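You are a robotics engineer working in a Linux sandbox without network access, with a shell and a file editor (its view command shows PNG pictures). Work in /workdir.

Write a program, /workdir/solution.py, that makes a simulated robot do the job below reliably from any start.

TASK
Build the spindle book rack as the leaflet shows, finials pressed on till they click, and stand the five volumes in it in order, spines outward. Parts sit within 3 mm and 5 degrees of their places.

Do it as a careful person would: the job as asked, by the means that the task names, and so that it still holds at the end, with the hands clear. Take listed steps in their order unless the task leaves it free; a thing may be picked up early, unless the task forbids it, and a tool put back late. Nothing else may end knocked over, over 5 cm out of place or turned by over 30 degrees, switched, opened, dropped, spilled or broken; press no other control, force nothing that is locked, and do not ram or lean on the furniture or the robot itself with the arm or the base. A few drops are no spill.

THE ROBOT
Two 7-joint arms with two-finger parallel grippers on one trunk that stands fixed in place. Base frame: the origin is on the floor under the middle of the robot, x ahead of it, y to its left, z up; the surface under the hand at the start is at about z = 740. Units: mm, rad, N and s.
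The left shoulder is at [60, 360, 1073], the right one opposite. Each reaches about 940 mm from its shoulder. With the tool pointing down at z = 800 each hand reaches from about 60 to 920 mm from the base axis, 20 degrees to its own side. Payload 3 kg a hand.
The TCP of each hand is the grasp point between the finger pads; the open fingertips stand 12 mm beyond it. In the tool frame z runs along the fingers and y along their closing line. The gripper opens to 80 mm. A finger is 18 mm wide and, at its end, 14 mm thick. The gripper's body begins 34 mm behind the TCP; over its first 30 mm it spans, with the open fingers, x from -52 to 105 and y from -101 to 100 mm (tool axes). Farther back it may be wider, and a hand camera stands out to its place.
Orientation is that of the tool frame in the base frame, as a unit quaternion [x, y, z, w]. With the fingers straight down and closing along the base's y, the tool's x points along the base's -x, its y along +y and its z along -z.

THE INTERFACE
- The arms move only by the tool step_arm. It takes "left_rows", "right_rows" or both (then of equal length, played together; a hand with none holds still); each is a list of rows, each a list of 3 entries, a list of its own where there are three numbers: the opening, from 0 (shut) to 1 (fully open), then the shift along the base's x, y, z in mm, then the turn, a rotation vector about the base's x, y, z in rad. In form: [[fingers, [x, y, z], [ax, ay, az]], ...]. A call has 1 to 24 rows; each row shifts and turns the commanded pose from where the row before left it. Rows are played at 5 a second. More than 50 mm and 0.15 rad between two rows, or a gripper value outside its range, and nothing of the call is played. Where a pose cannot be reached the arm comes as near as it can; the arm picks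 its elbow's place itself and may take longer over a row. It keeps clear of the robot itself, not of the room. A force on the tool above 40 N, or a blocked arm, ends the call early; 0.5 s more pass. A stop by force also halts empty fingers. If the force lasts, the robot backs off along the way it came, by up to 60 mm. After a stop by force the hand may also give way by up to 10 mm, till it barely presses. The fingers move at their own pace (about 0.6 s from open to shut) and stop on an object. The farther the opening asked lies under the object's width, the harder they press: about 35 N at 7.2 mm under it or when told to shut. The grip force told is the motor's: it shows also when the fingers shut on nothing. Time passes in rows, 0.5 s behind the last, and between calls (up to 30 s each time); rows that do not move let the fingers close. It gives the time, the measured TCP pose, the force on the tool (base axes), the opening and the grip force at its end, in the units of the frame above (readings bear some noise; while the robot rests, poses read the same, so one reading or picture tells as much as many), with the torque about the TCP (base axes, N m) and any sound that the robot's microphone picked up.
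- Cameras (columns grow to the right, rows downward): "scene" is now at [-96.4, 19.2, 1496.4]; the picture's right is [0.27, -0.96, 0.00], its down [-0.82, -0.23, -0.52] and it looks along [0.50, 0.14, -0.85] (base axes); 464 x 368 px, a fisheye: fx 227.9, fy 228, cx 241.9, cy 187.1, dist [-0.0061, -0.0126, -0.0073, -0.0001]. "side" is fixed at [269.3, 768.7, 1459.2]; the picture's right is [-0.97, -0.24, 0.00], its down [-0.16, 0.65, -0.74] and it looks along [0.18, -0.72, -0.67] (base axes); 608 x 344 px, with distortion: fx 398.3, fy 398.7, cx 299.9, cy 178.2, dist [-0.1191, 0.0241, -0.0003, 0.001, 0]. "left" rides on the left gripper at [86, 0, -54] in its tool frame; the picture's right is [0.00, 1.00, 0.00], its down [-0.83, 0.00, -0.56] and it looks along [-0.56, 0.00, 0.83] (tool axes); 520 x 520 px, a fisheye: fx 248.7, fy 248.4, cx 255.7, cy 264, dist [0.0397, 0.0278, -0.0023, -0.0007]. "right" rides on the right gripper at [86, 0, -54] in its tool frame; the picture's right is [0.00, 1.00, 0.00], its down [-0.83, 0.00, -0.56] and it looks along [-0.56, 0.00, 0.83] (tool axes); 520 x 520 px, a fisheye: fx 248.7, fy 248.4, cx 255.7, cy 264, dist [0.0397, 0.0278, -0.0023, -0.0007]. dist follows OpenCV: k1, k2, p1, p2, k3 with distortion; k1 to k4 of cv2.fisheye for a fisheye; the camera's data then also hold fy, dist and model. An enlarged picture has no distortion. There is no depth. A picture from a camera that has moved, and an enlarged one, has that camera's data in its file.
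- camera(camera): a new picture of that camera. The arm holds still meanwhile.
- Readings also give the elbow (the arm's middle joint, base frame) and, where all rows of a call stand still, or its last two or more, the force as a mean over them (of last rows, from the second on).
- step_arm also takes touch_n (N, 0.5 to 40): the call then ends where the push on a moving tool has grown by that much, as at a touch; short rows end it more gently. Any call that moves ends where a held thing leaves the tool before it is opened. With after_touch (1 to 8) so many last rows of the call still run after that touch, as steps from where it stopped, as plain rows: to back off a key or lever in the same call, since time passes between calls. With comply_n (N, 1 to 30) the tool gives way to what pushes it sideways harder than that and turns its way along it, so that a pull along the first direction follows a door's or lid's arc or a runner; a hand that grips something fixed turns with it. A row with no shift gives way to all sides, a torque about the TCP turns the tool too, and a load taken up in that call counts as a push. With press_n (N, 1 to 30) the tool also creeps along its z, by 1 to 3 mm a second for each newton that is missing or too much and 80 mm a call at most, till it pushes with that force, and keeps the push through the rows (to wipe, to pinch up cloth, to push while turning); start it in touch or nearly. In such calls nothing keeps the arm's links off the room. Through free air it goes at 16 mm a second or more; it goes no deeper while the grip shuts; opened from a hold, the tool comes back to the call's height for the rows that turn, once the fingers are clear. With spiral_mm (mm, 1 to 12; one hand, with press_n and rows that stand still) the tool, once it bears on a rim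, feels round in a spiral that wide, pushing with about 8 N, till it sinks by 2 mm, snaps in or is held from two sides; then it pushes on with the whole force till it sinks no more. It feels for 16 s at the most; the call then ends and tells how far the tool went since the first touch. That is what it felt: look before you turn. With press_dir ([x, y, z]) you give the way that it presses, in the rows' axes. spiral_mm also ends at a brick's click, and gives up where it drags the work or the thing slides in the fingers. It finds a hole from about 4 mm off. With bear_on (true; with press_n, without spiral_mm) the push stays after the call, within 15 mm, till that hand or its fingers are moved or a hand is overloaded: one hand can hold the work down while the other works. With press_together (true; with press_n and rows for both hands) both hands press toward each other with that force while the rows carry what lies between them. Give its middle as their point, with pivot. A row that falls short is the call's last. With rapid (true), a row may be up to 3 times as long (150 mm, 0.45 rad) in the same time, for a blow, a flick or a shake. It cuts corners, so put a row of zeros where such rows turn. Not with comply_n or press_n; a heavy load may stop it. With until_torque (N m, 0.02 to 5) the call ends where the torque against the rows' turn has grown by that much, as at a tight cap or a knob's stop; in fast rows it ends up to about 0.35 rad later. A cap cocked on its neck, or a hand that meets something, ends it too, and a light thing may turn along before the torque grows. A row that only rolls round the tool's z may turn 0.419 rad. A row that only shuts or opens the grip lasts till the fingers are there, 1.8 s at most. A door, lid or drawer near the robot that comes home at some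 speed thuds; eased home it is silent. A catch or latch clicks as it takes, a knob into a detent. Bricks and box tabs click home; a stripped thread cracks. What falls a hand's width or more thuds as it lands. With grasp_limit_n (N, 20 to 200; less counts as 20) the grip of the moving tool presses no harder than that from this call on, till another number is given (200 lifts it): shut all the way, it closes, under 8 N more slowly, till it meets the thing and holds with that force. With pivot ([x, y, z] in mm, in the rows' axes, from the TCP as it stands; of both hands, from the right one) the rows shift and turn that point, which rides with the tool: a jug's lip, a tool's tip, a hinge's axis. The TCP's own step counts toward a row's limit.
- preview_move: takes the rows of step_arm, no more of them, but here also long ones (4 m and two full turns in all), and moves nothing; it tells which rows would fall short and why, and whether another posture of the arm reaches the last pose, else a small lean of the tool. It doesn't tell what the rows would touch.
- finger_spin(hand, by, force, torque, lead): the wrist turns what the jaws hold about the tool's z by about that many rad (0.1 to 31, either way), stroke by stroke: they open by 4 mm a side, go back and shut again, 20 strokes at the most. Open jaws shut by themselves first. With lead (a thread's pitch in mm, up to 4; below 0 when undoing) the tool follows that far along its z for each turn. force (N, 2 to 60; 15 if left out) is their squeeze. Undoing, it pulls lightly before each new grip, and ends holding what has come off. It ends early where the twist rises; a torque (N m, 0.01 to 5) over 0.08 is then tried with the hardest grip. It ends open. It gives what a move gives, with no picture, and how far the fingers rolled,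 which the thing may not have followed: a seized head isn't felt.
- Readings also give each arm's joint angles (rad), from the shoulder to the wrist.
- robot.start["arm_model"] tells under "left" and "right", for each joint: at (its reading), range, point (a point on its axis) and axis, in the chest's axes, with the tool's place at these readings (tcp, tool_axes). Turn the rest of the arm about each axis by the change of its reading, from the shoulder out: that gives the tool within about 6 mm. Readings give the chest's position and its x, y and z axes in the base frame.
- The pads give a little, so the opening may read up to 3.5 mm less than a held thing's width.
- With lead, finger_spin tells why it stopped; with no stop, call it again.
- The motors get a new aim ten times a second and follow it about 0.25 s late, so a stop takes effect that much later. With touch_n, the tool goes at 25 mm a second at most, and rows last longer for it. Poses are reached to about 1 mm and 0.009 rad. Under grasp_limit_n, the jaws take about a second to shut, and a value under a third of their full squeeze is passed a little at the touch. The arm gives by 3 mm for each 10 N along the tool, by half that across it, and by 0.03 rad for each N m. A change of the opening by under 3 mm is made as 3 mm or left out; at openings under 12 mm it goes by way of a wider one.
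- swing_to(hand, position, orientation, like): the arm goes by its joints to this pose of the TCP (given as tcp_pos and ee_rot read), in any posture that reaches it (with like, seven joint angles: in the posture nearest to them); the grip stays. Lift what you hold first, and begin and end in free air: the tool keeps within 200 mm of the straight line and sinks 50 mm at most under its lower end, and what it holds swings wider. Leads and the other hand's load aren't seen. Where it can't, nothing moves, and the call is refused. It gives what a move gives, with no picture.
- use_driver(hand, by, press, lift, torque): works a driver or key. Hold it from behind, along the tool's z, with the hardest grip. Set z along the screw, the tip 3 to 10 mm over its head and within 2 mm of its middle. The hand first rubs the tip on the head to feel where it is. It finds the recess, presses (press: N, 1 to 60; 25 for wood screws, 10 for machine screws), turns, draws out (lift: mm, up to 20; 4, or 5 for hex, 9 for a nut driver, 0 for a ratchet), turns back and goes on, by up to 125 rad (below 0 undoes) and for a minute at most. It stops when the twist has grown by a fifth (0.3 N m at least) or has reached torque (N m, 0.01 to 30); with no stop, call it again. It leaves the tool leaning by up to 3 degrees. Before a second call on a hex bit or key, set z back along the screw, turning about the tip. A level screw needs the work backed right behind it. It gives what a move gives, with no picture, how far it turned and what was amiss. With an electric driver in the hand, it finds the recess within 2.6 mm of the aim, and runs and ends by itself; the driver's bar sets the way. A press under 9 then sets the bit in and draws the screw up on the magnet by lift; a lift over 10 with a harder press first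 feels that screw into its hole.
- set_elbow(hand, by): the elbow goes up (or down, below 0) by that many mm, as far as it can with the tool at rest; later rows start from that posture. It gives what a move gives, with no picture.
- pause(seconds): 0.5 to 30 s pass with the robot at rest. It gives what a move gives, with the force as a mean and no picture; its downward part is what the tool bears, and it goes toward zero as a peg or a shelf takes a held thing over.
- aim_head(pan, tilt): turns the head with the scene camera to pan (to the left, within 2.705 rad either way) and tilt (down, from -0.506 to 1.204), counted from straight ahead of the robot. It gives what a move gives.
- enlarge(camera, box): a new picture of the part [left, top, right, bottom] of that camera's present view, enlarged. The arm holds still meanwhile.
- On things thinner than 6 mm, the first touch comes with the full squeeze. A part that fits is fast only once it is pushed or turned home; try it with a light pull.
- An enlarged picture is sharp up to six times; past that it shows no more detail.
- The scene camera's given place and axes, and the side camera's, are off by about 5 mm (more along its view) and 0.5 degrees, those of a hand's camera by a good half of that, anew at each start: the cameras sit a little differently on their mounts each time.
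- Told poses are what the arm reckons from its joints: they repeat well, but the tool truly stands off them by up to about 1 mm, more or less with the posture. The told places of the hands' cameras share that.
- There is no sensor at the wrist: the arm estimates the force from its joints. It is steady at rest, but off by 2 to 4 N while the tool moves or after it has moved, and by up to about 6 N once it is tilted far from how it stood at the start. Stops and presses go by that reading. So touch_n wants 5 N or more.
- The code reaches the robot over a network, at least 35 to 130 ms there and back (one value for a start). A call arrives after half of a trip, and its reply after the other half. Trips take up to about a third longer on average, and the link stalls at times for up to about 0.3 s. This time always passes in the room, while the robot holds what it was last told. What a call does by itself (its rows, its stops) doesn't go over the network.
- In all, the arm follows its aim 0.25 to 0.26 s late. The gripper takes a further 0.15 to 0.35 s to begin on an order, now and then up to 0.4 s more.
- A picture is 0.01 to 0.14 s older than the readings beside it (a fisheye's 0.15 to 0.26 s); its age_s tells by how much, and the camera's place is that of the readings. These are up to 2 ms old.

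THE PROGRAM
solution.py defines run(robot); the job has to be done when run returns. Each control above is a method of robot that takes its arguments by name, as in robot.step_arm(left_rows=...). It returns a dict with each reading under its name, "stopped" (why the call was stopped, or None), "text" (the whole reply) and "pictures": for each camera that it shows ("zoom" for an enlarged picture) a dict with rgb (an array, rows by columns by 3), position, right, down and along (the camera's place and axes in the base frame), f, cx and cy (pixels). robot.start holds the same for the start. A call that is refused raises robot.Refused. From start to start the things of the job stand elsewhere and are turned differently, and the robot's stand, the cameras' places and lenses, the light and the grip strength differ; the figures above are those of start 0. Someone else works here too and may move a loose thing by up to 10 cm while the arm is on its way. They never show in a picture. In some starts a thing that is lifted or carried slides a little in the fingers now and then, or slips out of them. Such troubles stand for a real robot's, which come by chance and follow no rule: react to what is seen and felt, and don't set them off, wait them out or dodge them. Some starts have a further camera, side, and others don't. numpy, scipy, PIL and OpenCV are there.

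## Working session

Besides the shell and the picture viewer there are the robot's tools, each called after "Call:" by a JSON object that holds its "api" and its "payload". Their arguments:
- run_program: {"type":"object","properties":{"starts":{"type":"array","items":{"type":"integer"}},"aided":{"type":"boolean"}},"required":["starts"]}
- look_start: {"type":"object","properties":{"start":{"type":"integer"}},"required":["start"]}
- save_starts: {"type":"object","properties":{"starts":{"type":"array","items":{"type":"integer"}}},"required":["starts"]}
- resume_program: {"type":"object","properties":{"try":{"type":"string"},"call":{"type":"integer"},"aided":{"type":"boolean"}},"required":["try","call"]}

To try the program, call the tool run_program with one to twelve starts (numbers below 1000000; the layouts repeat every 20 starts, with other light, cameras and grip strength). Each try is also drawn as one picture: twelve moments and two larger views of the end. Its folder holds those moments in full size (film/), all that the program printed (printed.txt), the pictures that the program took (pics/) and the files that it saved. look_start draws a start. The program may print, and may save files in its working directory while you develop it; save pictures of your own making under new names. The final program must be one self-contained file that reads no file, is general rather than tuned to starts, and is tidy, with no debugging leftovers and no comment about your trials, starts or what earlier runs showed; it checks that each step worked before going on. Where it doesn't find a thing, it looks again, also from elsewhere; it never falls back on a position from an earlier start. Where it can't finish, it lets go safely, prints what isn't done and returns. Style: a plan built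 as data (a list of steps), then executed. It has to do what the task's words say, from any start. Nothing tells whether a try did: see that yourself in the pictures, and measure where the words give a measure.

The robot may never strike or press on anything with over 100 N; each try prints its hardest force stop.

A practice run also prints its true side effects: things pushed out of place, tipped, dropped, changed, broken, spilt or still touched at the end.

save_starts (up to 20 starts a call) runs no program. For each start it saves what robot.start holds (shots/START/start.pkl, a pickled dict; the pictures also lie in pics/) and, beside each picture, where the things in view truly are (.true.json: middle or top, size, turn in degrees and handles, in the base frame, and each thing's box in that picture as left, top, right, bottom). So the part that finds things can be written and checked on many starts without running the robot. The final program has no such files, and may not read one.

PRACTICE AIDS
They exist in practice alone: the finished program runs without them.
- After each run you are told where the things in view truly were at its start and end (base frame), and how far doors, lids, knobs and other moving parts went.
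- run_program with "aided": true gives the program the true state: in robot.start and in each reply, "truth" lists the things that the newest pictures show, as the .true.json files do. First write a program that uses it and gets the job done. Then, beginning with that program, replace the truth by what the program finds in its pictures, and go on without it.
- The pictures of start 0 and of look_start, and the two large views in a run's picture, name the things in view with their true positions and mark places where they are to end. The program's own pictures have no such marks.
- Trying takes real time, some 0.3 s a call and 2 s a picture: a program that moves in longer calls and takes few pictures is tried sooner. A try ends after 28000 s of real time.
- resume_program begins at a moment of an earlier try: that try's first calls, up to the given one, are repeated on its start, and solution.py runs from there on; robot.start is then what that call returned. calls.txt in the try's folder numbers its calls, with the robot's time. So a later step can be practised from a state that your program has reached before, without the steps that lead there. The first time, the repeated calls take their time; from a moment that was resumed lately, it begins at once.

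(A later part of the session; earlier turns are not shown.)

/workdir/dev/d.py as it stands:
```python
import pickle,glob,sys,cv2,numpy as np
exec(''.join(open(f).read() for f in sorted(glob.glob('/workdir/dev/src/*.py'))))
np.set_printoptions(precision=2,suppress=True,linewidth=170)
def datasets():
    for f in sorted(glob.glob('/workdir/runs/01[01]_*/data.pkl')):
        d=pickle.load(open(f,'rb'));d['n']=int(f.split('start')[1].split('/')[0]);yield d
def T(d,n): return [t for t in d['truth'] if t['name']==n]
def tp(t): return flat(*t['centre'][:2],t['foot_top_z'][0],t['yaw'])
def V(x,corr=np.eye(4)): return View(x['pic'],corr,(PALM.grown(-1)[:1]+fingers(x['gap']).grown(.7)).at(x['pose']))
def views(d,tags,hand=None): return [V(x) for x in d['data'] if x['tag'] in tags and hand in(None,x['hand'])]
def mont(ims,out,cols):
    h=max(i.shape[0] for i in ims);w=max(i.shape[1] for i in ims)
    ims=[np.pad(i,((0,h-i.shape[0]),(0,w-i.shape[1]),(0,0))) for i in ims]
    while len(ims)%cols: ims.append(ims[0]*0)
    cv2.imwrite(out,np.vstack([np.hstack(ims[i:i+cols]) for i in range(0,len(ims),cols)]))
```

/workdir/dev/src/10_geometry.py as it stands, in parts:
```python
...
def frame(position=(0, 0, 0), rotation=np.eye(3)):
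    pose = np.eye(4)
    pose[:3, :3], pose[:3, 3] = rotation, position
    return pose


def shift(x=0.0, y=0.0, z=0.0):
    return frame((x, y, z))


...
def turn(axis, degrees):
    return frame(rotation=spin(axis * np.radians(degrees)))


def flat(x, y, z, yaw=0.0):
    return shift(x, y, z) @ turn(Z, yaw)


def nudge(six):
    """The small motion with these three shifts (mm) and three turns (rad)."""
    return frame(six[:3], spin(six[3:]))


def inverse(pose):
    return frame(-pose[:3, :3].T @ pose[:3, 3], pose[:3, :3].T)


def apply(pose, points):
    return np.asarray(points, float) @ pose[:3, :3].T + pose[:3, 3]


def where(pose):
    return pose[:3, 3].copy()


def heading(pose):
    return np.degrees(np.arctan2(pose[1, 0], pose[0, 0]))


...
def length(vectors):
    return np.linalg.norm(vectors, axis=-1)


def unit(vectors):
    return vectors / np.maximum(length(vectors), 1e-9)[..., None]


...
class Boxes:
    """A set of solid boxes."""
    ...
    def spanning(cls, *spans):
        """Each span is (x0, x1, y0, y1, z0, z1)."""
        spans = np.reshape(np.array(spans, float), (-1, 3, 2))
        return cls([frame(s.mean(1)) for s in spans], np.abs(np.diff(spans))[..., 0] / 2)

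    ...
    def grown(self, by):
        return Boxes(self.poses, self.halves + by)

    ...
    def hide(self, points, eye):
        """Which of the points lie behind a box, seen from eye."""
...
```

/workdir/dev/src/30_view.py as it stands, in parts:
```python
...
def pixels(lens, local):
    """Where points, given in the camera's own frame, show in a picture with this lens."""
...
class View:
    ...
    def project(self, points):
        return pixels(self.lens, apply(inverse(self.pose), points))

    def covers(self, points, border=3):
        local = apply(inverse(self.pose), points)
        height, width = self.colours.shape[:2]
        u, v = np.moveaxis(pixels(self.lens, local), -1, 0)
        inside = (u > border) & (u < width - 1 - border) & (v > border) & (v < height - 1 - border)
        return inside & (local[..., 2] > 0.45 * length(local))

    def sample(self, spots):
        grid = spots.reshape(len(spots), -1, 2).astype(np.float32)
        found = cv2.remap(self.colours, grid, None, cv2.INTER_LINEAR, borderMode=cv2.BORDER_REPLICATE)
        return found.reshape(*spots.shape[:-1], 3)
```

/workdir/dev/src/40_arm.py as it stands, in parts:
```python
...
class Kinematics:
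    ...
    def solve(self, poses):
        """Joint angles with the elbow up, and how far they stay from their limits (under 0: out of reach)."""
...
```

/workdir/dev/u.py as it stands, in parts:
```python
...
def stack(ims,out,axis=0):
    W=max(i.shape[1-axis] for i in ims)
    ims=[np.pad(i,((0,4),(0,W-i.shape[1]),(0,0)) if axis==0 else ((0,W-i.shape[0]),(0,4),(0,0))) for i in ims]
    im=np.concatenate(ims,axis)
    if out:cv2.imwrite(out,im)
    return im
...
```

```bash
cd /workdir; cat > dev/src/20_shapes.py <<'E'
# ---------------------------------------------------------------- shapes
# An edge is six vectors: a point, the way along it, the way out, the normals of the two faces that meet there,
# and how the colour inside is expected to differ from that outside (brightness, redness, yellowness).

DARK, BRIGHT, EITHER = (-1, 0, 0), (1, 0, 0), (0, 0, 0)
MAHOGANY, BEECH, BRASS, SLATE = (-0.3, 2, 0), (0.2, 1.5, 2), (0, 0.5, 1), (-0.5, -1, -1.5)


def edge(point, along, out, first, second, contrast):
    return np.array([point, along, out, first, second, contrast], float)


def moved(edges, pose):
    edges = np.array(edges, float).reshape(-1, 6, 3)
    edges[:, :5] = edges[:, :5] @ pose[:3, :3].T
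    edges[:, 0] += where(pose)
    return edges


def oblong(half_x, half_y, x=0.0, y=0.0):
    return np.array([(1, 1), (-1, 1), (-1, -1), (1, -1)]) * (half_x, half_y) + (x, y)


def circle(radius, x=0.0, y=0.0, sides=16):
    angles = np.arange(sides) * 2 * np.pi / sides
    return np.c_[np.cos(angles), np.sin(angles)] * radius / np.cos(np.pi / sides) + (x, y)


def stations(start, end, step):
    count = max(1, round(float(length(end - start)) / step))
    return start + np.outer(np.arange(count) + 0.5, end - start) / count


def sides(corners, z, step):
    """Points round a level, counter-clockwise outline, each with the way along and the way out."""
    corners = np.c_[corners, np.full(len(corners), z)]
    for start, end in zip(corners, np.roll(corners, -1, 0)):
        along = unit(end - start)
        for point in stations(start, end, step):
            yield point, along, np.cross(along, Z)


def patch(corners, z, contrast, step=7.0):
    """The edges of a patch on a face that looks up."""
    return [edge(point, along, out, Z, Z, contrast) for point, along, out in sides(corners, z, step)]


def prism(corners, low, high, contrast, step=7.0):
    edges = [edge(point, along, out + cap, cap, out, contrast)
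             for z, cap in ((low, -Z), (high, Z)) for point, along, out in sides(corners, z, step)]
    outs = [out for _, _, out in sides(corners, 0, np.inf)]
    for corner, before, after in zip(corners, np.roll(outs, 1, 0), outs):
        if before @ after < 0.5:
            edges += [edge(point, Z, before + after, before, after, contrast)
                      for point in stations(np.r_[corner, low], np.r_[corner, high], step)]
    return edges


def rims(profile, contrast):
    """The sharp rings of a turned body; its profile is a list of (height, radius) from the foot up."""
    profile = np.array([(profile[0][0], 0), *profile, (profile[-1][0], 0)], float)
    slopes = unit(np.diff(profile, axis=0))
    edges = []
    for (z, radius), below, above in zip(profile[1:-1], slopes, slopes[1:]):
        if below @ above < 0.75 and below[0] * above[1] < below[1] * above[0] and radius > 2:
            for point, along, out in sides(circle(radius), z, np.inf):
                first, second = below[0] * out - below[1] * Z, above[0] * out - above[1] * Z
                edges.append(edge(point, along, first + second, first, second, contrast))
    return edges


def contour(profile, contrast, eye, step=2.5):
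    """The outline of a turned body as it is seen from eye."""
    profile = np.array(profile, float)
    reach = np.hypot(*eye[:2])
    toward = unit(eye * (1, 1, 0))
    edges = []
    for start, end in zip(profile, profile[1:]):
        if end[0] - start[0] > 0.1:
            slope = (end[1] - start[1]) / (end[0] - start[0])
            for z, radius in stations(start, end, step):
                cosine = (radius + slope * (eye[2] - z)) / max(reach, 1e-6)
                for side in (-1, 1) if abs(cosine) < 0.97 else ():
                    radial = cosine * toward + side * np.sqrt(1 - cosine ** 2) * np.cross(Z, toward)
                    point = radius * radial + z * Z
                    edges.append(edge(point, unit(Z + slope * radial), radial - slope * Z,
                                      eye - point, point - eye, contrast))
    return edges


class Shape:
    """What a thing looks like and the room it takes, in its own frame."""

    def __init__(self, boxes, edges=(), turned=(), cores=None):
        self.boxes = boxes
        self.cores = boxes.grown(-2.5) if cores is None else cores
        self.edges = moved(edges, np.eye(4))
        self.turned = list(turned)

    @classmethod
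    def lathed(cls, boxes, *pieces):
        """Each piece is a profile and its contrast."""
        spans = [(-r, r, -r, r, z0, z1) for profile, _ in pieces for (z0, r0), (z1, r1) in zip(profile, profile[1:])
                 for r in [0.65 * min(r0, r1)] if z1 - z0 > 2]
        return cls(boxes, [e for piece in pieces for e in rims(*piece)], [(np.eye(4), *piece) for piece in pieces],
                   Boxes.spanning(*spans).grown(-0.2))

    def at(self, pose):
        return Shape(self.boxes.at(pose), moved(self.edges, pose),
                     [(pose @ axis, *piece) for axis, *piece in self.turned], self.cores.at(pose))

    def __add__(self, other):
        return Shape(self.boxes + other.boxes, np.concatenate([self.edges, other.edges]),
                     self.turned + other.turned, self.cores + other.cores)

    def outline(self, eye):
        """The edges that show from eye. Creases, where the thing lies on both sides, have no known contrast."""
        edges = np.concatenate([self.edges] + [moved(contour(*piece, apply(inverse(axis), eye)), axis)
                                               for axis, *piece in self.turned])
        facing = np.einsum("nfi,ni->nf", unit(edges[:, 3:5]), unit(eye - edges[:, 0])) > 0.03
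        edges[facing.all(1) & (edges[:, 3] != edges[:, 4]).any(1), 5] = EITHER
        edges = edges[facing.any(1)]
        return edges[~self.cores.hide(edges[:, 0], eye)]


E
cat > dev/src/32_fit.py <<'E'
def edge_steps(view, spots, normals, contrasts, reach, keep=6):
    """The strongest steps in colour across each edge: how far out they lie (pixels) and their weights."""
    half = int(np.clip(reach.max(), 6, 70))
    offsets = np.arange(-half - 2, half + 3)
    line = spots[:, None] + offsets[:, None] * normals[:, None]
    along = normals[:, None, ::-1] * (1, -1)
    colours = np.mean([view.sample(line + aside * along) for aside in (-2, 0, 2)], 0)
    steps = colours[:, :-2] - colours[:, 2:]
    size = length(steps * (1, 2, 2))
    known = contrasts.any(1)[:, None]
    score = np.where(known, np.maximum(np.einsum("nki,ni->nk", steps, contrasts), 0) + 0.25 * size, 0.6 * size)
    before, peak, after = score[:, :-2], score[:, 1:-1], score[:, 2:]
    places = offsets[2:-2] + np.clip(0.5 * (before - after) / np.minimum(before - 2 * peak + after, -1e-6), -0.5, 0.5)
    weights = peak ** 2 / (peak ** 2 + 0.09 ** 2) * (0.6 + 0.4 * np.minimum(peak / 0.4, 1))
    weights *= (peak >= before) & (peak > after) & (np.abs(places) < reach[:, None])
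    best = np.argsort(-weights, 1)[:, :keep]
    return np.take_along_axis(places, best, 1), np.take_along_axis(weights, best, 1)


def gather(staging, guess, spread):
    """For every edge that shows: how the unknowns move it, the steps found near it, and how big a mm is there."""
    sightings = staging(guess * spread)
    nudged = [staging((guess + 0.01 * e) * spread) for e in np.eye(len(spread))]
    found = []
    for k, (view, shape, pose, screens) in enumerate(sightings):
        edges = shape.outline(where(inverse(pose)))
        local = moved(edges, pose)
        points = apply(view.pose, local[:, 0])
        shown = view.covers(points) & ~screens.hide(points, view.eye)
        shown &= length(np.cross(local[:, 1], unit(local[:, 0]))) > 0.25
        if shown.sum() >= 4:
            edges, local = edges[shown], local[shown]
            spots = pixels(view.lens, local[:, 0])
            normals = unit(pixels(view.lens, local[:, 0] + 0.1 * local[:, 1]) - spots)[:, ::-1] * (1, -1)
            outward = pixels(view.lens, local[:, 0] + 0.1 * local[:, 2]) - spots
            normals *= np.where((normals * outward).sum(1) < 0, -1, 1)[:, None]
            slopes = np.stack([((pixels(view.lens, apply(other[k][2], edges[:, 0])) - spots) * normals).sum(1) * 100
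                               for other in nudged], 1)
            found.append((view, spots, normals, edges[:, 5], slopes, view.lens["f"] / length(local[:, 0])))
    return found


def adjust(staging, spread):
    """The unknowns that best lay the staged shapes' edges on the pictures, the share of the edges that are then met,
    and their number. staging(unknowns) lists (view, shape, its pose in the camera's frame, what may hide it);
    spread tells how far each unknown is likely to lie from 0."""
    guess, support, count = np.zeros(len(spread)), 0.0, 0
    for width, tries in ((1.0, 700), (0.25, 60)):
        found = gather(staging, guess, spread)
        if not found:
            break
        steps = [edge_steps(view, spots, normals, contrasts, 2.6 * width * length(slopes) + 4)
                 for view, spots, normals, contrasts, slopes, _ in found]
        places, weights = (np.concatenate(part).astype(np.float32) for part in zip(*steps))
        contrasts, slopes, scales = (np.concatenate([f[k] for f in found]) for k in (3, 4, 5))
        fine = np.maximum(0.7, 0.3 * scales)
        trust = min(0.5, 40 * len(found) / len(places))

        def meet(changes, blur):
            misses = places - (changes @ slopes.T).astype(np.float32)[..., None]
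            return misses, weights * np.exp(-0.5 * (misses / blur[:, None].astype(np.float32)) ** 2)

        def merit(changes, blur):
            met = meet(changes, blur)[1].max(-1)
            return trust * np.log(met + 0.15).sum(1) - 0.5 * ((guess + changes) ** 2).sum(1)

        changes = np.random.default_rng(0).normal(0, width, (tries, len(spread))) * (np.arange(tries) > 0)[:, None]
        rough = np.hypot(fine, 0.2 * width * length(slopes))
        changes = changes[np.argsort(-merit(changes, rough))[:8]]
        for share in (1, 1, 0.7, 0.7, 0.45, 0.45, 0.25, 0.25, 0.1, 0.1, 0, 0, 0):
            blur = fine + share * (rough - fine)
            misses, met = meet(changes, blur)
            met = trust * met / (met.sum(-1, keepdims=True) + 0.15) / blur[:, None] ** 2
            system = np.einsum("sn,ni,nj->sij", met.sum(-1), slopes, slopes, optimize=True) + np.eye(len(spread))
            changes += np.linalg.solve(system, ((met * misses).sum(-1) @ slopes - guess - changes)[..., None])[..., 0]
        change = changes[np.argmax(merit(changes, fine))]
        guess = guess + change
        known = contrasts.any(1)
        count = int(known.sum())
        support = float(meet(change[None], 2 * fine)[1].max(-1)[0, known].sum() / max(count, 12))
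    return guess * spread, support, count


def fit(shape, pose, views, spread, screens=Boxes()):
    """Moves a shape onto what the views show. spread holds its doubt: mm along, and degrees about, its own axes."""
    spread = np.r_[spread[:3], np.radians(spread[3:])]
    free = np.eye(6)[spread > 0]
    cameras = [(view, inverse(view.pose) @ pose, view.blinds + screens) for view in views]

    def staging(unknowns):
        change = nudge(unknowns @ free)
        return [(view, shape, seen @ change, hiding) for view, seen, hiding in cameras]

    unknowns, support, count = adjust(staging, spread[spread > 0])
    return pose @ nudge(unknowns @ free), support, count


E
cat > dev/src/25_parts.py <<'E'
# ---------------------------------------------------------------- the parts
# Each part's frame has its origin in the middle of its foot and z up. The base's x runs to the right and its y to
# the back, seen from its label.

TABLE = 740.0
POSTS = [(-101.5, 56), (101.5, 56), (-101.5, -56), (101.5, -56)]
SLOTS = [(u, -8) for u in (-58.8, -19.6, 19.6, 58.8)]

BASE = Shape(
    Boxes.spanning((-124, 124, -78, 78, 0, 9), (-118, 118, -72, 72, 9, 34)),
    prism(oblong(118, 72), 9, 34, MAHOGANY, 9)
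    + [e for post in POSTS for e in patch(circle(6.4, *post), 33, DARK)]
    + [e for slot in SLOTS for e in patch(oblong(6.5, 45.5, *slot), 33, DARK)])
E
cat >> dev/d.py <<'E'
def draw(v,shape,pose,gain=1.5,scale=1,screens=Boxes(),im=None,col=None):
    if im is None:
        im=np.clip(v.lens['rgb'][:,:,::-1]*gain,0,255).astype(np.uint8)
        im=cv2.resize(im,None,fx=scale,fy=scale,interpolation=cv2.INTER_CUBIC)
    e=moved(shape.outline(apply(inverse(pose),v.eye)),pose)
    e=e[v.covers(e[:,0])&~(v.blinds+screens).hide(e[:,0],v.eye)]
    for x in e:
        p=(v.project(x[0])+.5)*scale-.5
        cv2.circle(im,tuple((p*8).round().astype(int).tolist()),6,col or((0,255,0) if x[5].any() else(255,255,0)),-1,cv2.LINE_AA,3)
    return im
def residuals(shape,pose,vs,screens=Boxes(),rng=2.0):
    """per shape-edge-point list of (point,out,offset mm along image normal,weight)"""
    out=[]
    for v in vs:
        e=shape.outline(apply(inverse(pose),v.eye));w=moved(e,pose)
        ok=v.covers(w[:,0])&~(v.blinds+screens).hide(w[:,0],v.eye);e,w=e[ok],w[ok]
        if len(e)<2:continue
        s=v.project(w[:,0]);n=unit(v.project(w[:,0]+.1*w[:,1])-s)[:,::-1]*(1,-1)
        o=v.project(w[:,0]+.1*w[:,2])-s;n*=np.where((n*o).sum(1)<0,-1,1)[:,None]
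        sc=v.lens['f']/length(w[:,0]-v.eye)
        J=np.stack([((v.project(w[:,0]+.1*pose[:3,k])-s)*n).sum(1)*10/sc for k in range(3)],1)
        p,wt=edge_steps(v,s,n,e[:,5],rng*sc+1)
        out+=[(e[i],J[i],p[i,0]/sc[i],wt[i,0]) for i in range(len(e))]
    return out
E
cat > tmp/f1.py <<'E'
import sys,time;sys.path.insert(0,'/workdir/dev')
from d import *
ims=[]
for d in datasets():
    B=tp(T(d,'rack base')[0]);s=''
    for v in views(d,['base']):
        t=time.time();P,sup,n=fit(BASE,B,[v],(4,4,3,.4,.4,1.5));e=inverse(B)@P
        s+=f'{where(e).round(1)} {heading(e):.1f} {sup:.2f} | '
        if d['n'] in(22,35) and len(ims)<9 and v.lens['f']<500: ims.append(draw(v,BASE,P))
    print(d['n'],s,round(time.time()-t,2))
mont(ims[:6],'tmp/a.png',3)
E
python3 tmp/f1.py
```

```text
24 [1.6 1.  4.4] 0.1 0.83 | [2.  3.2 4.2] 0.2 0.85 | [1.9 2.5 3.3] 0.2 0.87 | [-0.4 -5.8  2.7] -0.7 0.82 | [-0.6 -4.4  1.8] -0.6 0.86 | [-0.9 -4.9  2.3] -0.6 0.86 |  0.04
35 [-1.3 -1.6 -1.5] -0.1 0.78 | [-1.6  1.6 -3.4] -0.1 0.78 | [-1.1  1.  -3.5] -0.1 0.82 | [-4.3 -0.7  1.4] 0.1 0.75 | [-4.2  0.6  0.3] 0.2 0.76 | [-4.   0.7 -0.1] 0.0 0.81 |  0.05
21 [ 0.1 -4.8  2.5] 0.3 0.87 | [ 1.1 -6.1  1.5] 0.3 0.88 | [ 0.9 -5.7  0.5] 0.3 0.91 | [-1.3  0.7  3.8] 0.6 0.84 | [-2.5 -0.6  3.4] 0.6 0.85 | [-2.  -0.3  2.5] 0.6 0.89 |  0.04
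22 [ 1.7 -5.   7.4] -0.1 0.83 | [ 1.  -5.1  6.9] -0.0 0.86 | [ 1.2 -5.5  5.2] -0.0 0.88 | [ 3.  -7.7  2.9] -0.1 0.78 | [ 3.5 -4.9  2. ] -0.0 0.84 | [ 3.2 -5.5  1.4] -0.1 0.85 |  0.04
23 [1.3 1.4 3.2] 0.2 0.85 | [0.5 2.  3.2] 0.3 0.82 | [0.6 1.7 2.5] 0.4 0.86 | [-0.4 -0.6  3.1] 0.8 0.72 | [0.7 0.7 2.4] 1.0 0.77 | [0.9 0.5 2.2] 0.9 0.81 |  0.04
25 [ 2.4 -2.8 -3.5] -0.2 0.86 | [ 2.3 -0.9 -3. ] -0.2 0.82 | [ 2.2 -1.3 -4.7] -0.2 0.88 | [-2.3 -6.4 -0.8] -0.1 0.79 | [-1.7 -4.6  0.3] -0.0 0.81 | [-1.3 -4.5 -0.9] -0.1 0.87 |  0.04
32 [ 5.3 -2.1 -2.8] -0.2 0.84 | [ 5.1 -0.4 -2.3] -0.2 0.83 | [ 5.  -1.  -3.6] -0.1 0.86 | [-1.1 -2.7 -2.7] -0.5 0.75 | [-0.7 -0.7 -3.1] -0.4 0.82 | [-0.5 -1.2 -3.8] -0.6 0.85 |  0.04
38 [ 1.9 -1.7  1. ] -0.1 0.82 | [ 1.6 -0.5  1.8] 0.0 0.82 | [ 1.8 -0.4  0.8] -0.0 0.88 | [-1.1 -4.3 -4.2] -0.2 0.82 | [-0.9 -2.3 -4.3] -0.1 0.84 | [-0.9 -2.5 -5. ] -0.2 0.88 |  0.04
```

View /workdir/tmp/a.png

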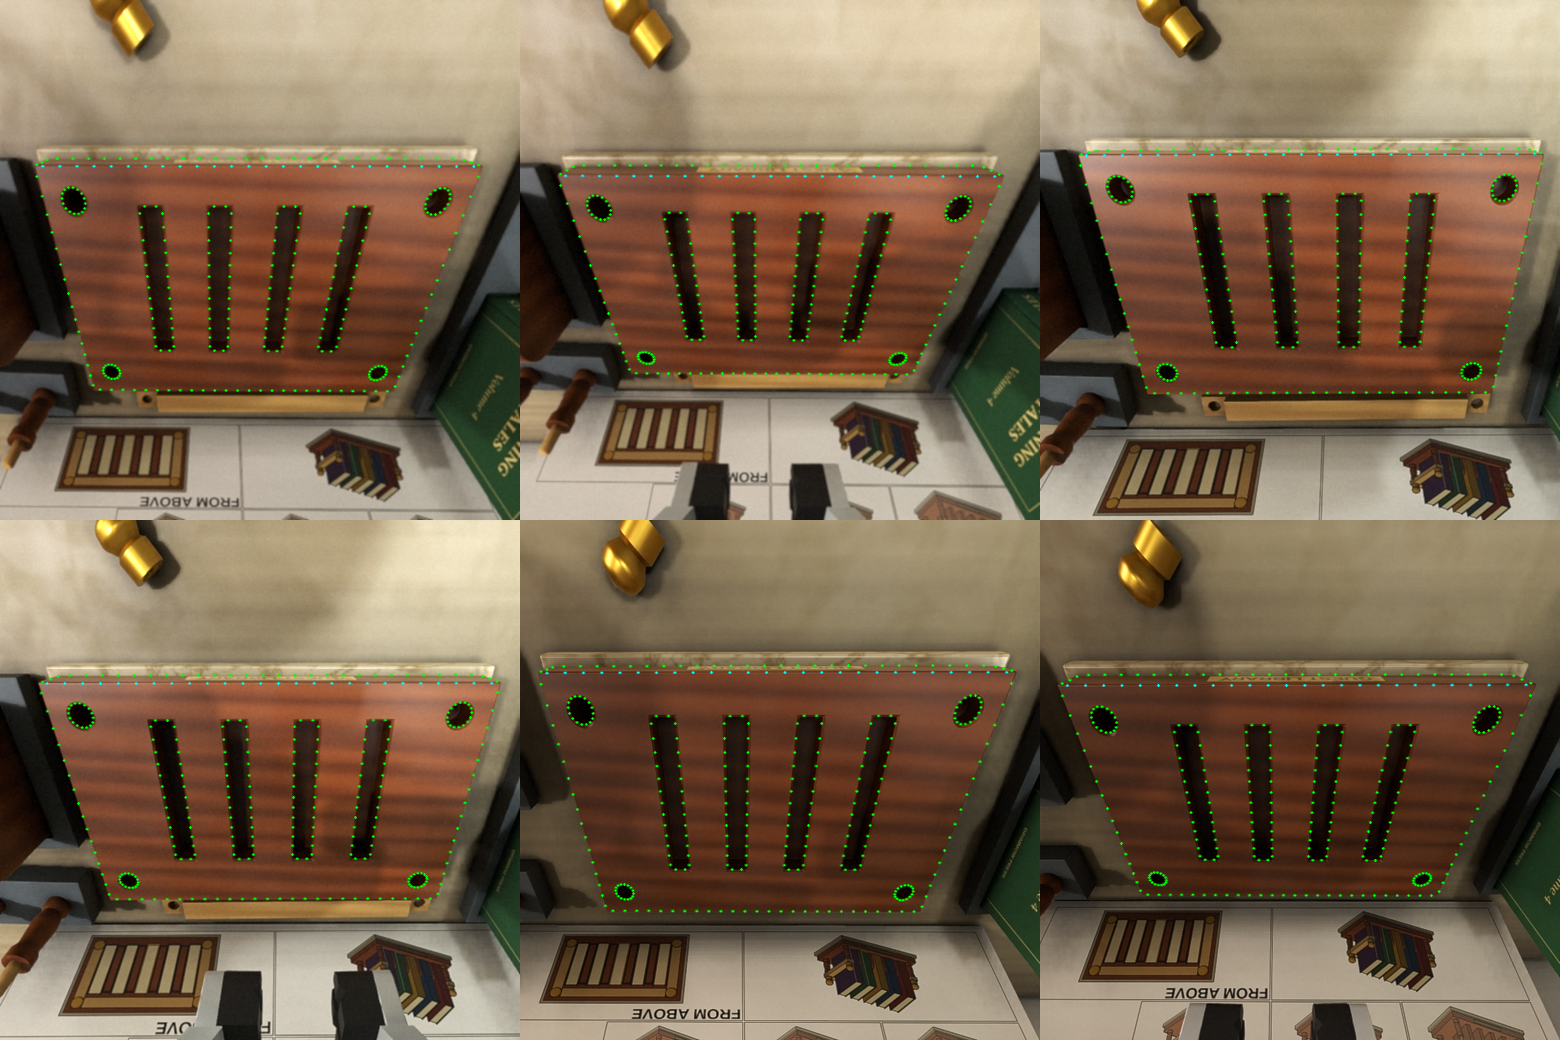

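```bash
cd /workdir; cat > tmp/f2.py <<'E'
import sys,time;sys.path.insert(0,'/workdir/dev')
from d import *
R=[]
for d in datasets():
  B=tp(T(d,'rack base')[0]);s=''
  for hand in('right','left'):
    vs=views(d,['base','first','over'],hand)
    def st(p):
        S=np.diag([1+p[9],1+p[10],1,1]);P=B@flat(p[6],p[7],0,p[8])@S
        return [(v,BASE,inverse(v.pose@nudge(p[:6]))@P,v.blinds) for v in vs]
    p,sup,n=adjust(st,np.array([3,3,3,.006,.006,.006,1,1,.5,.01,.01]))
    print(d['n'],hand,p[:3],np.degrees(p[3:6]),p[6:9],p[9:]*100,round(sup,2))
    for v in vs:
        v.pose=v.pose@nudge(p[:6]);v.eye=where(v.pose)
    for v in vs[1:]:
        if v.lens.get('model'):continue
        P=fit(BASE,B@flat(p[6],p[7],0,p[8]),[v],(1,1,1,.2,.2,.3))[0]
        R+=residuals(BASE,P,[v])
import collections
G=collections.defaultdict(list)
for e,J,r,w in R:
    if w<.5:continue
    u,v,z=e[0];o=e[2]
    if z==33 and abs(u)>90: k=('hole',np.sign(u),np.sign(v),int(np.round(np.degrees(np.arctan2(o[1],o[0]))/90)%4))
    elif z==33: k=('slot',round((u+58.8)/39.2),int(np.round(np.degrees(np.arctan2(o[1],o[0]))/90)%4))
    else: k=('rim',z if z in(9,34) else 'v',int(np.round(np.degrees(np.arctan2(o[1],o[0]))/90)%4))
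    g=J[:2]@unit(o[:2])
    if abs(g)>.3:G[k].append(r/g)
print([(*[x if isinstance(x,str) else int(x) for x in k],round(float(np.median(G[k])),2)) for k in sorted(G,key=str)])
E
python3 tmp/f2.py
```

```text
24 right [ 2.91 -2.8  -1.05] [ 0.21 -0.4   0.34] [ 0.34  0.31 -0.36] [1.04 1.15] 0.84
24 left [-1.13  2.68  3.98] [ 0.03  0.24 -0.16] [-0.16 -0.48 -0.34] [0.23 0.29] 0.86
35 right [ 0.55  2.96 -4.13] [ 0.14 -0.41 -0.16] [ 0.07  0.34 -0.23] [ 0.6  -0.02] 0.77
35 left [-4.75 -0.58 -1.67] [-0.06  0.28 -0.07] [-0.53  0.15  0.22] [0.56 0.59] 0.8
21 right [ 0.04 -2.7  -4.07] [ 0.38 -0.13 -0.02] [ 0.03 -0.5   0.23] [0.86 0.75] 0.89
21 left [ 0.59 -1.55 -0.43] [-0.11  0.29  0.43] [-0.05 -0.18  0.29] [0.99 1.08] 0.85
22 right [1.81 0.56 5.31] [ 0.16 -0.2  -0.08] [ 0.19 -0.61 -0.07] [0.98 1.24] 0.83
22 left [1.21 2.64 1.14] [-0.26  0.51 -0.07] [ 0.13 -0.32  0.16] [1.1  1.54] 0.81
23 right [ 0.46 -2.03  0.1 ] [ 0.13  0.03 -0.05] [0.04 0.18 0.35] [0.55 0.55] 0.85
23 left [ 1.24 -0.94 -0.56] [ 0.05 -0.07  0.02] [0.13 0.12 0.78] [0.95 0.82] 0.76
25 right [ 2.95  3.1  -4.25] [-0.13 -0.22 -0.03] [ 0.32 -0.02 -0.29] [0.56 0.41] 0.84
25 left [-0.76  2.69 -1.17] [-0.36 -0.02 -0.23] [-0.08 -0.17  0.08] [1.14 1.29] 0.83
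32 right [ 4.96  2.4  -4.92] [ 0.03 -0.14  0.19] [ 0.56  0.   -0.41] [0.86 1.01] 0.84
32 left [-1.4   3.22 -4.05] [ 0.04  0.4  -0.45] [-0.16 -0.02  0.02] [0.48 0.77] 0.81
38 right [ 1.77 -0.88 -0.18] [-0.21 -0.1   0.16] [ 0.19  0.11 -0.19] [0.43 0.88] 0.83
38 left [-1.56  4.91 -5.43] [-0.02  0.25 -0.26] [-0.16 -0.12  0.17] [0.99 1.14] 0.85
[('hole', -1, -1, 0, -0.02), ('hole', -1, -1, 1, 0.01), ('hole', -1, -1, 2, -0.32), ('hole', -1, -1, 3, -0.27), ('hole', -1, 1, 0, -0.3), ('hole', -1, 1, 1, -0.73), ('hole', -1, 1, 2, -0.61), ('hole', -1, 1, 3, -0.32), ('hole', 1, -1, 0, -0.51), ('hole', 1, -1, 1, -0.13), ('hole', 1, -1, 2, -0.06), ('hole', 1, -1, 3, -0.41), ('hole', 1, 1, 0, -0.64), ('hole', 1, 1, 1, -0.7), ('hole', 1, 1, 2, -0.38), ('hole', 1, 1, 3, -0.38), ('rim', 'v', 0, 0.34), ('rim', 'v', 2, 0.16), ('rim', 34, 0, 0.15), ('rim', 34, 1, 0.28), ('rim', 34, 2, 0.42), ('rim', 34, 3, 0.76), ('rim', 9, 1, -0.54), ('rim', 9, 2, -0.43), ('rim', 9, 3, -1.26), ('slot', 0, 0, -0.15), ('slot', 0, 1, -0.31), ('slot', 0, 2, 0.04), ('slot', 0, 3, -0.03), ('slot', 1, 0, -0.06), ('slot', 1, 1, -0.26), ('slot', 1, 2, -0.02), ('slot', 1, 3, -0.08), ('slot', 2, 0, 0.04), ('slot', 2, 1, -0.28), ('slot', 2, 2, -0.05), ('slot', 2, 3, -0.06), ('slot', 3, 0, 0.03), ('slot', 3, 1, -0.41), ('slot', 3, 2, -0.29), ('slot', 3, 3, -0.08)]
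```

```bash
cd /workdir; cat >> dev/d.py <<'E'
import os
def ortho(v,pose,w,h,res,step=10,gain=1.5):
    """picture on the xy plane of pose; x right, y up"""
    a=(np.arange(int(w/res))+.5)*res-w/2;b=h/2-(np.arange(int(h/res))+.5)*res
    A,B=np.meshgrid(a,b);u=v.project(apply(pose,np.dstack([A,B,A*0]))).astype(np.float32)
    im=cv2.remap(v.lens['rgb'],u,None,cv2.INTER_CUBIC)
    im=np.clip(im[:,:,::-1].astype(float)*gain,0,255).astype(np.uint8).copy()
    for t in np.arange(-(w//2//step)*step,w/2,step):
        x=min(int(round((t+w/2)/res-.5)),im.shape[1]-1);im[::5,max(x,0)]=(255,255,0);cv2.putText(im,f'{t:.0f}',(x+1,10),0,.33,(0,255,255))
    for t in np.arange(-(h//2//step)*step,h/2,step):
        y=min(int(round((h/2-t)/res-.5)),im.shape[0]-1);im[y,::5]=(255,255,0);cv2.putText(im,f'{t:.0f}',(0,y-1),0,.33,(0,255,255))
    return im
def calib0(d,hand):
    B=tp(T(d,'rack base')[0]);vs=views(d,['base','first','over'],hand)
    def st(p):
        P=B@flat(p[6],p[7],0,p[8]);return [(v,BASE,inverse(v.pose@nudge(p[:6]))@P,v.blinds) for v in vs]
    p=adjust(st,np.array([3,3,3,.006,.006,.006,.4,.4,.4]))[0];return nudge(p[:6])
E
cat > tmp/f3.py <<'E'
import sys,time;sys.path.insert(0,'/workdir/dev')
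from d import *
ims=[]
for d in datasets():
  if d['n'] not in(23,32,21):continue
  for hand in('right','left'):
    C=calib0(d,hand);x=[x for x in d['data'] if x['tag']=='fingers' and x['hand']==hand][1]
    P=x['pose']@frame((9,0,0),np.array([Y,Z,X]).T)
    ims.append(ortho(V(x,C),P,70,44,.1,5,2.0));print(x['gap'])
mont(ims,'tmp/a.png',2)
E
python3 tmp/f3.py
```

```text
20.5
19.6
19.9
20.5
19.9
20.3
```

View /workdir/tmp/a.png

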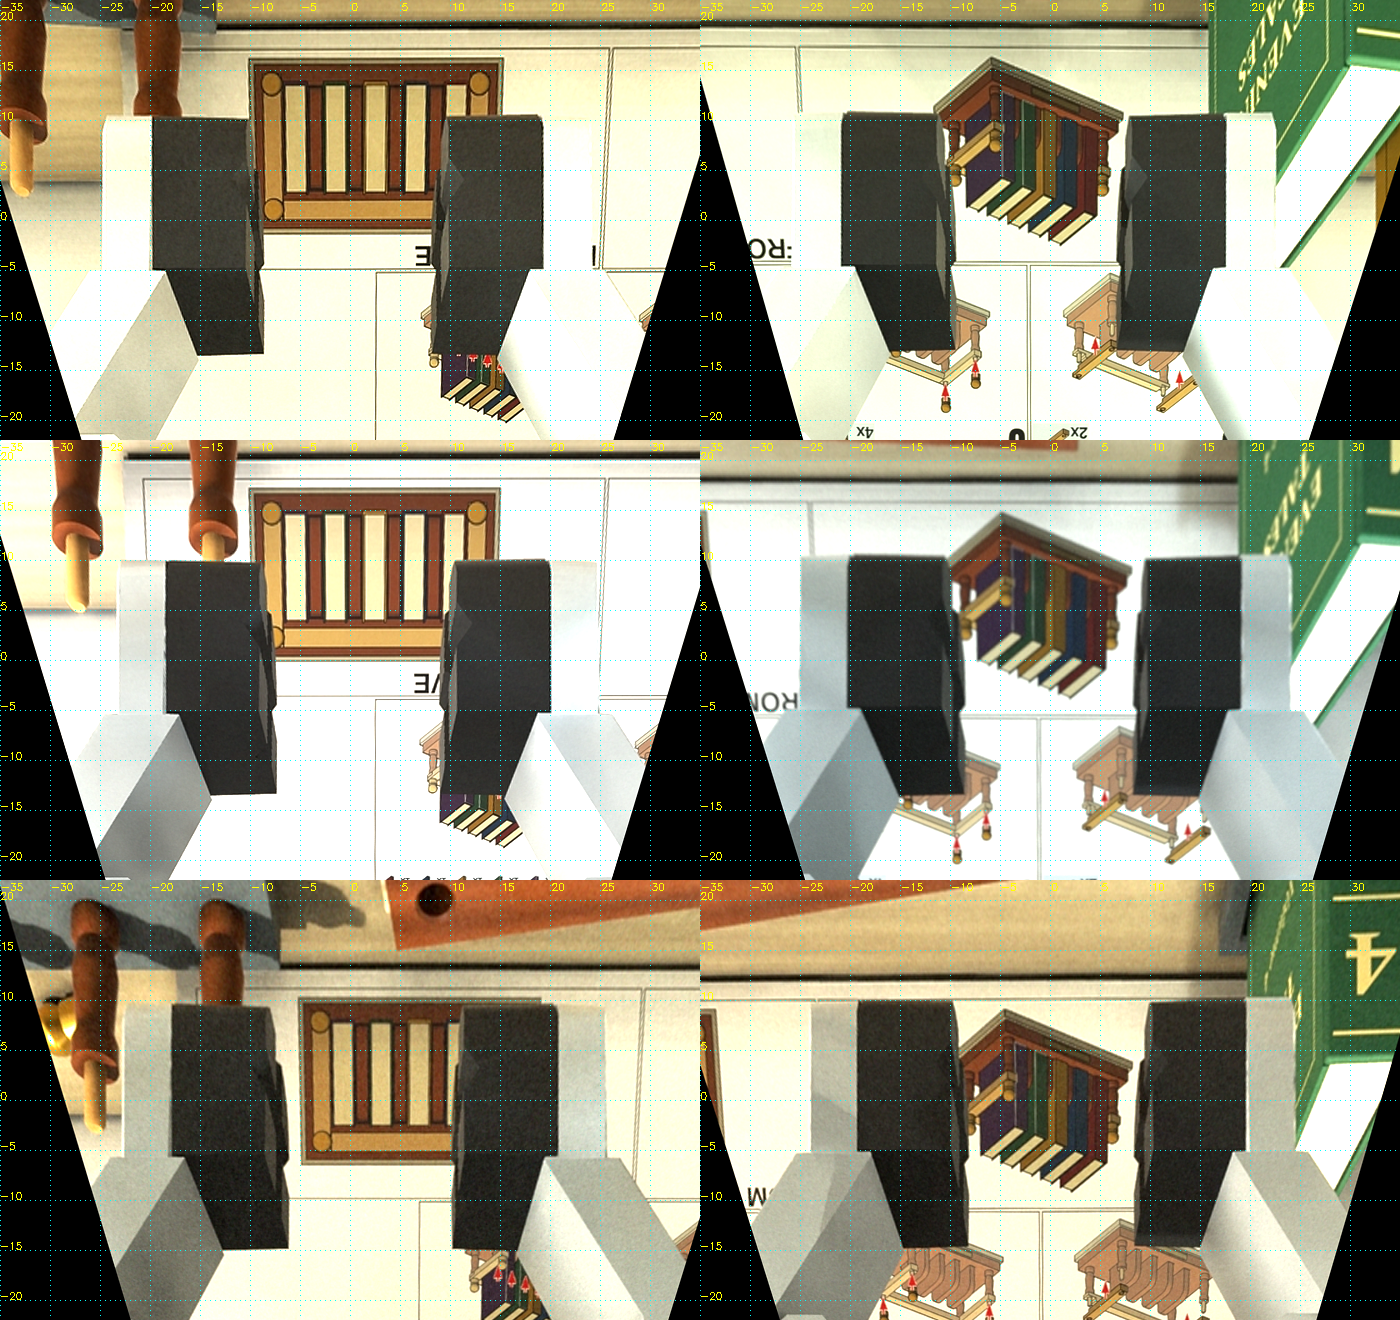

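```bash
cd /workdir; cat > tmp/f4.py <<'E'
import sys,time;sys.path.insert(0,'/workdir/dev')
from d import *
ims=[]
for d in datasets():
  if d['n'] not in(32,23):continue
  C=calib0(d,'right');D={x['tag']:x for x in d['data'] if x['hand']=='right'}
  CL=calib0(d,'left');DL={x['tag']:x for x in d['data'] if x['hand']=='left'}
  P=tp(T(d,'divider')[1]);Q=tp(T(d,'divider')[2]);M=P@shift(*where(inverse(P)@Q)/2)
  S=tp(T(d,'spindle')[1]);Q=tp(T(d,'spindle')[2]);S=S@shift(*where(inverse(S)@Q)/2)
  G=tp(T(d,'yellow volume')[0])
  if d['n']==32:
    ims.append(ortho(V(D['out'],C),M@shift(z=14),260,160,.4,10,1.5))
    ims.append(ortho(V(D['back'],C),S@turn(Z,-90)@shift(z=12),260,160,.4,10,1.5))
    ims.append(ortho(V(DL['in'],CL),G@shift(0,-68,14),300,320,.6,20,1.5))
    ims.append(ortho(V(DL['back'],CL),G@shift(0,-68,14),300,320,.6,20,1.5))
  else:
    ims.append(ortho(V(D['in'],C),P@frame((-6,0,38),np.array([-Y,Z,-X]).T),130,100,.25,10,2))
    ims.append(ortho(V(D['over'],C),M@shift(z=14),260,160,.4,10,1.5))
mont(ims,'tmp/a.png',2)
E
python3 tmp/f4.py
```

```text
(no output)
```

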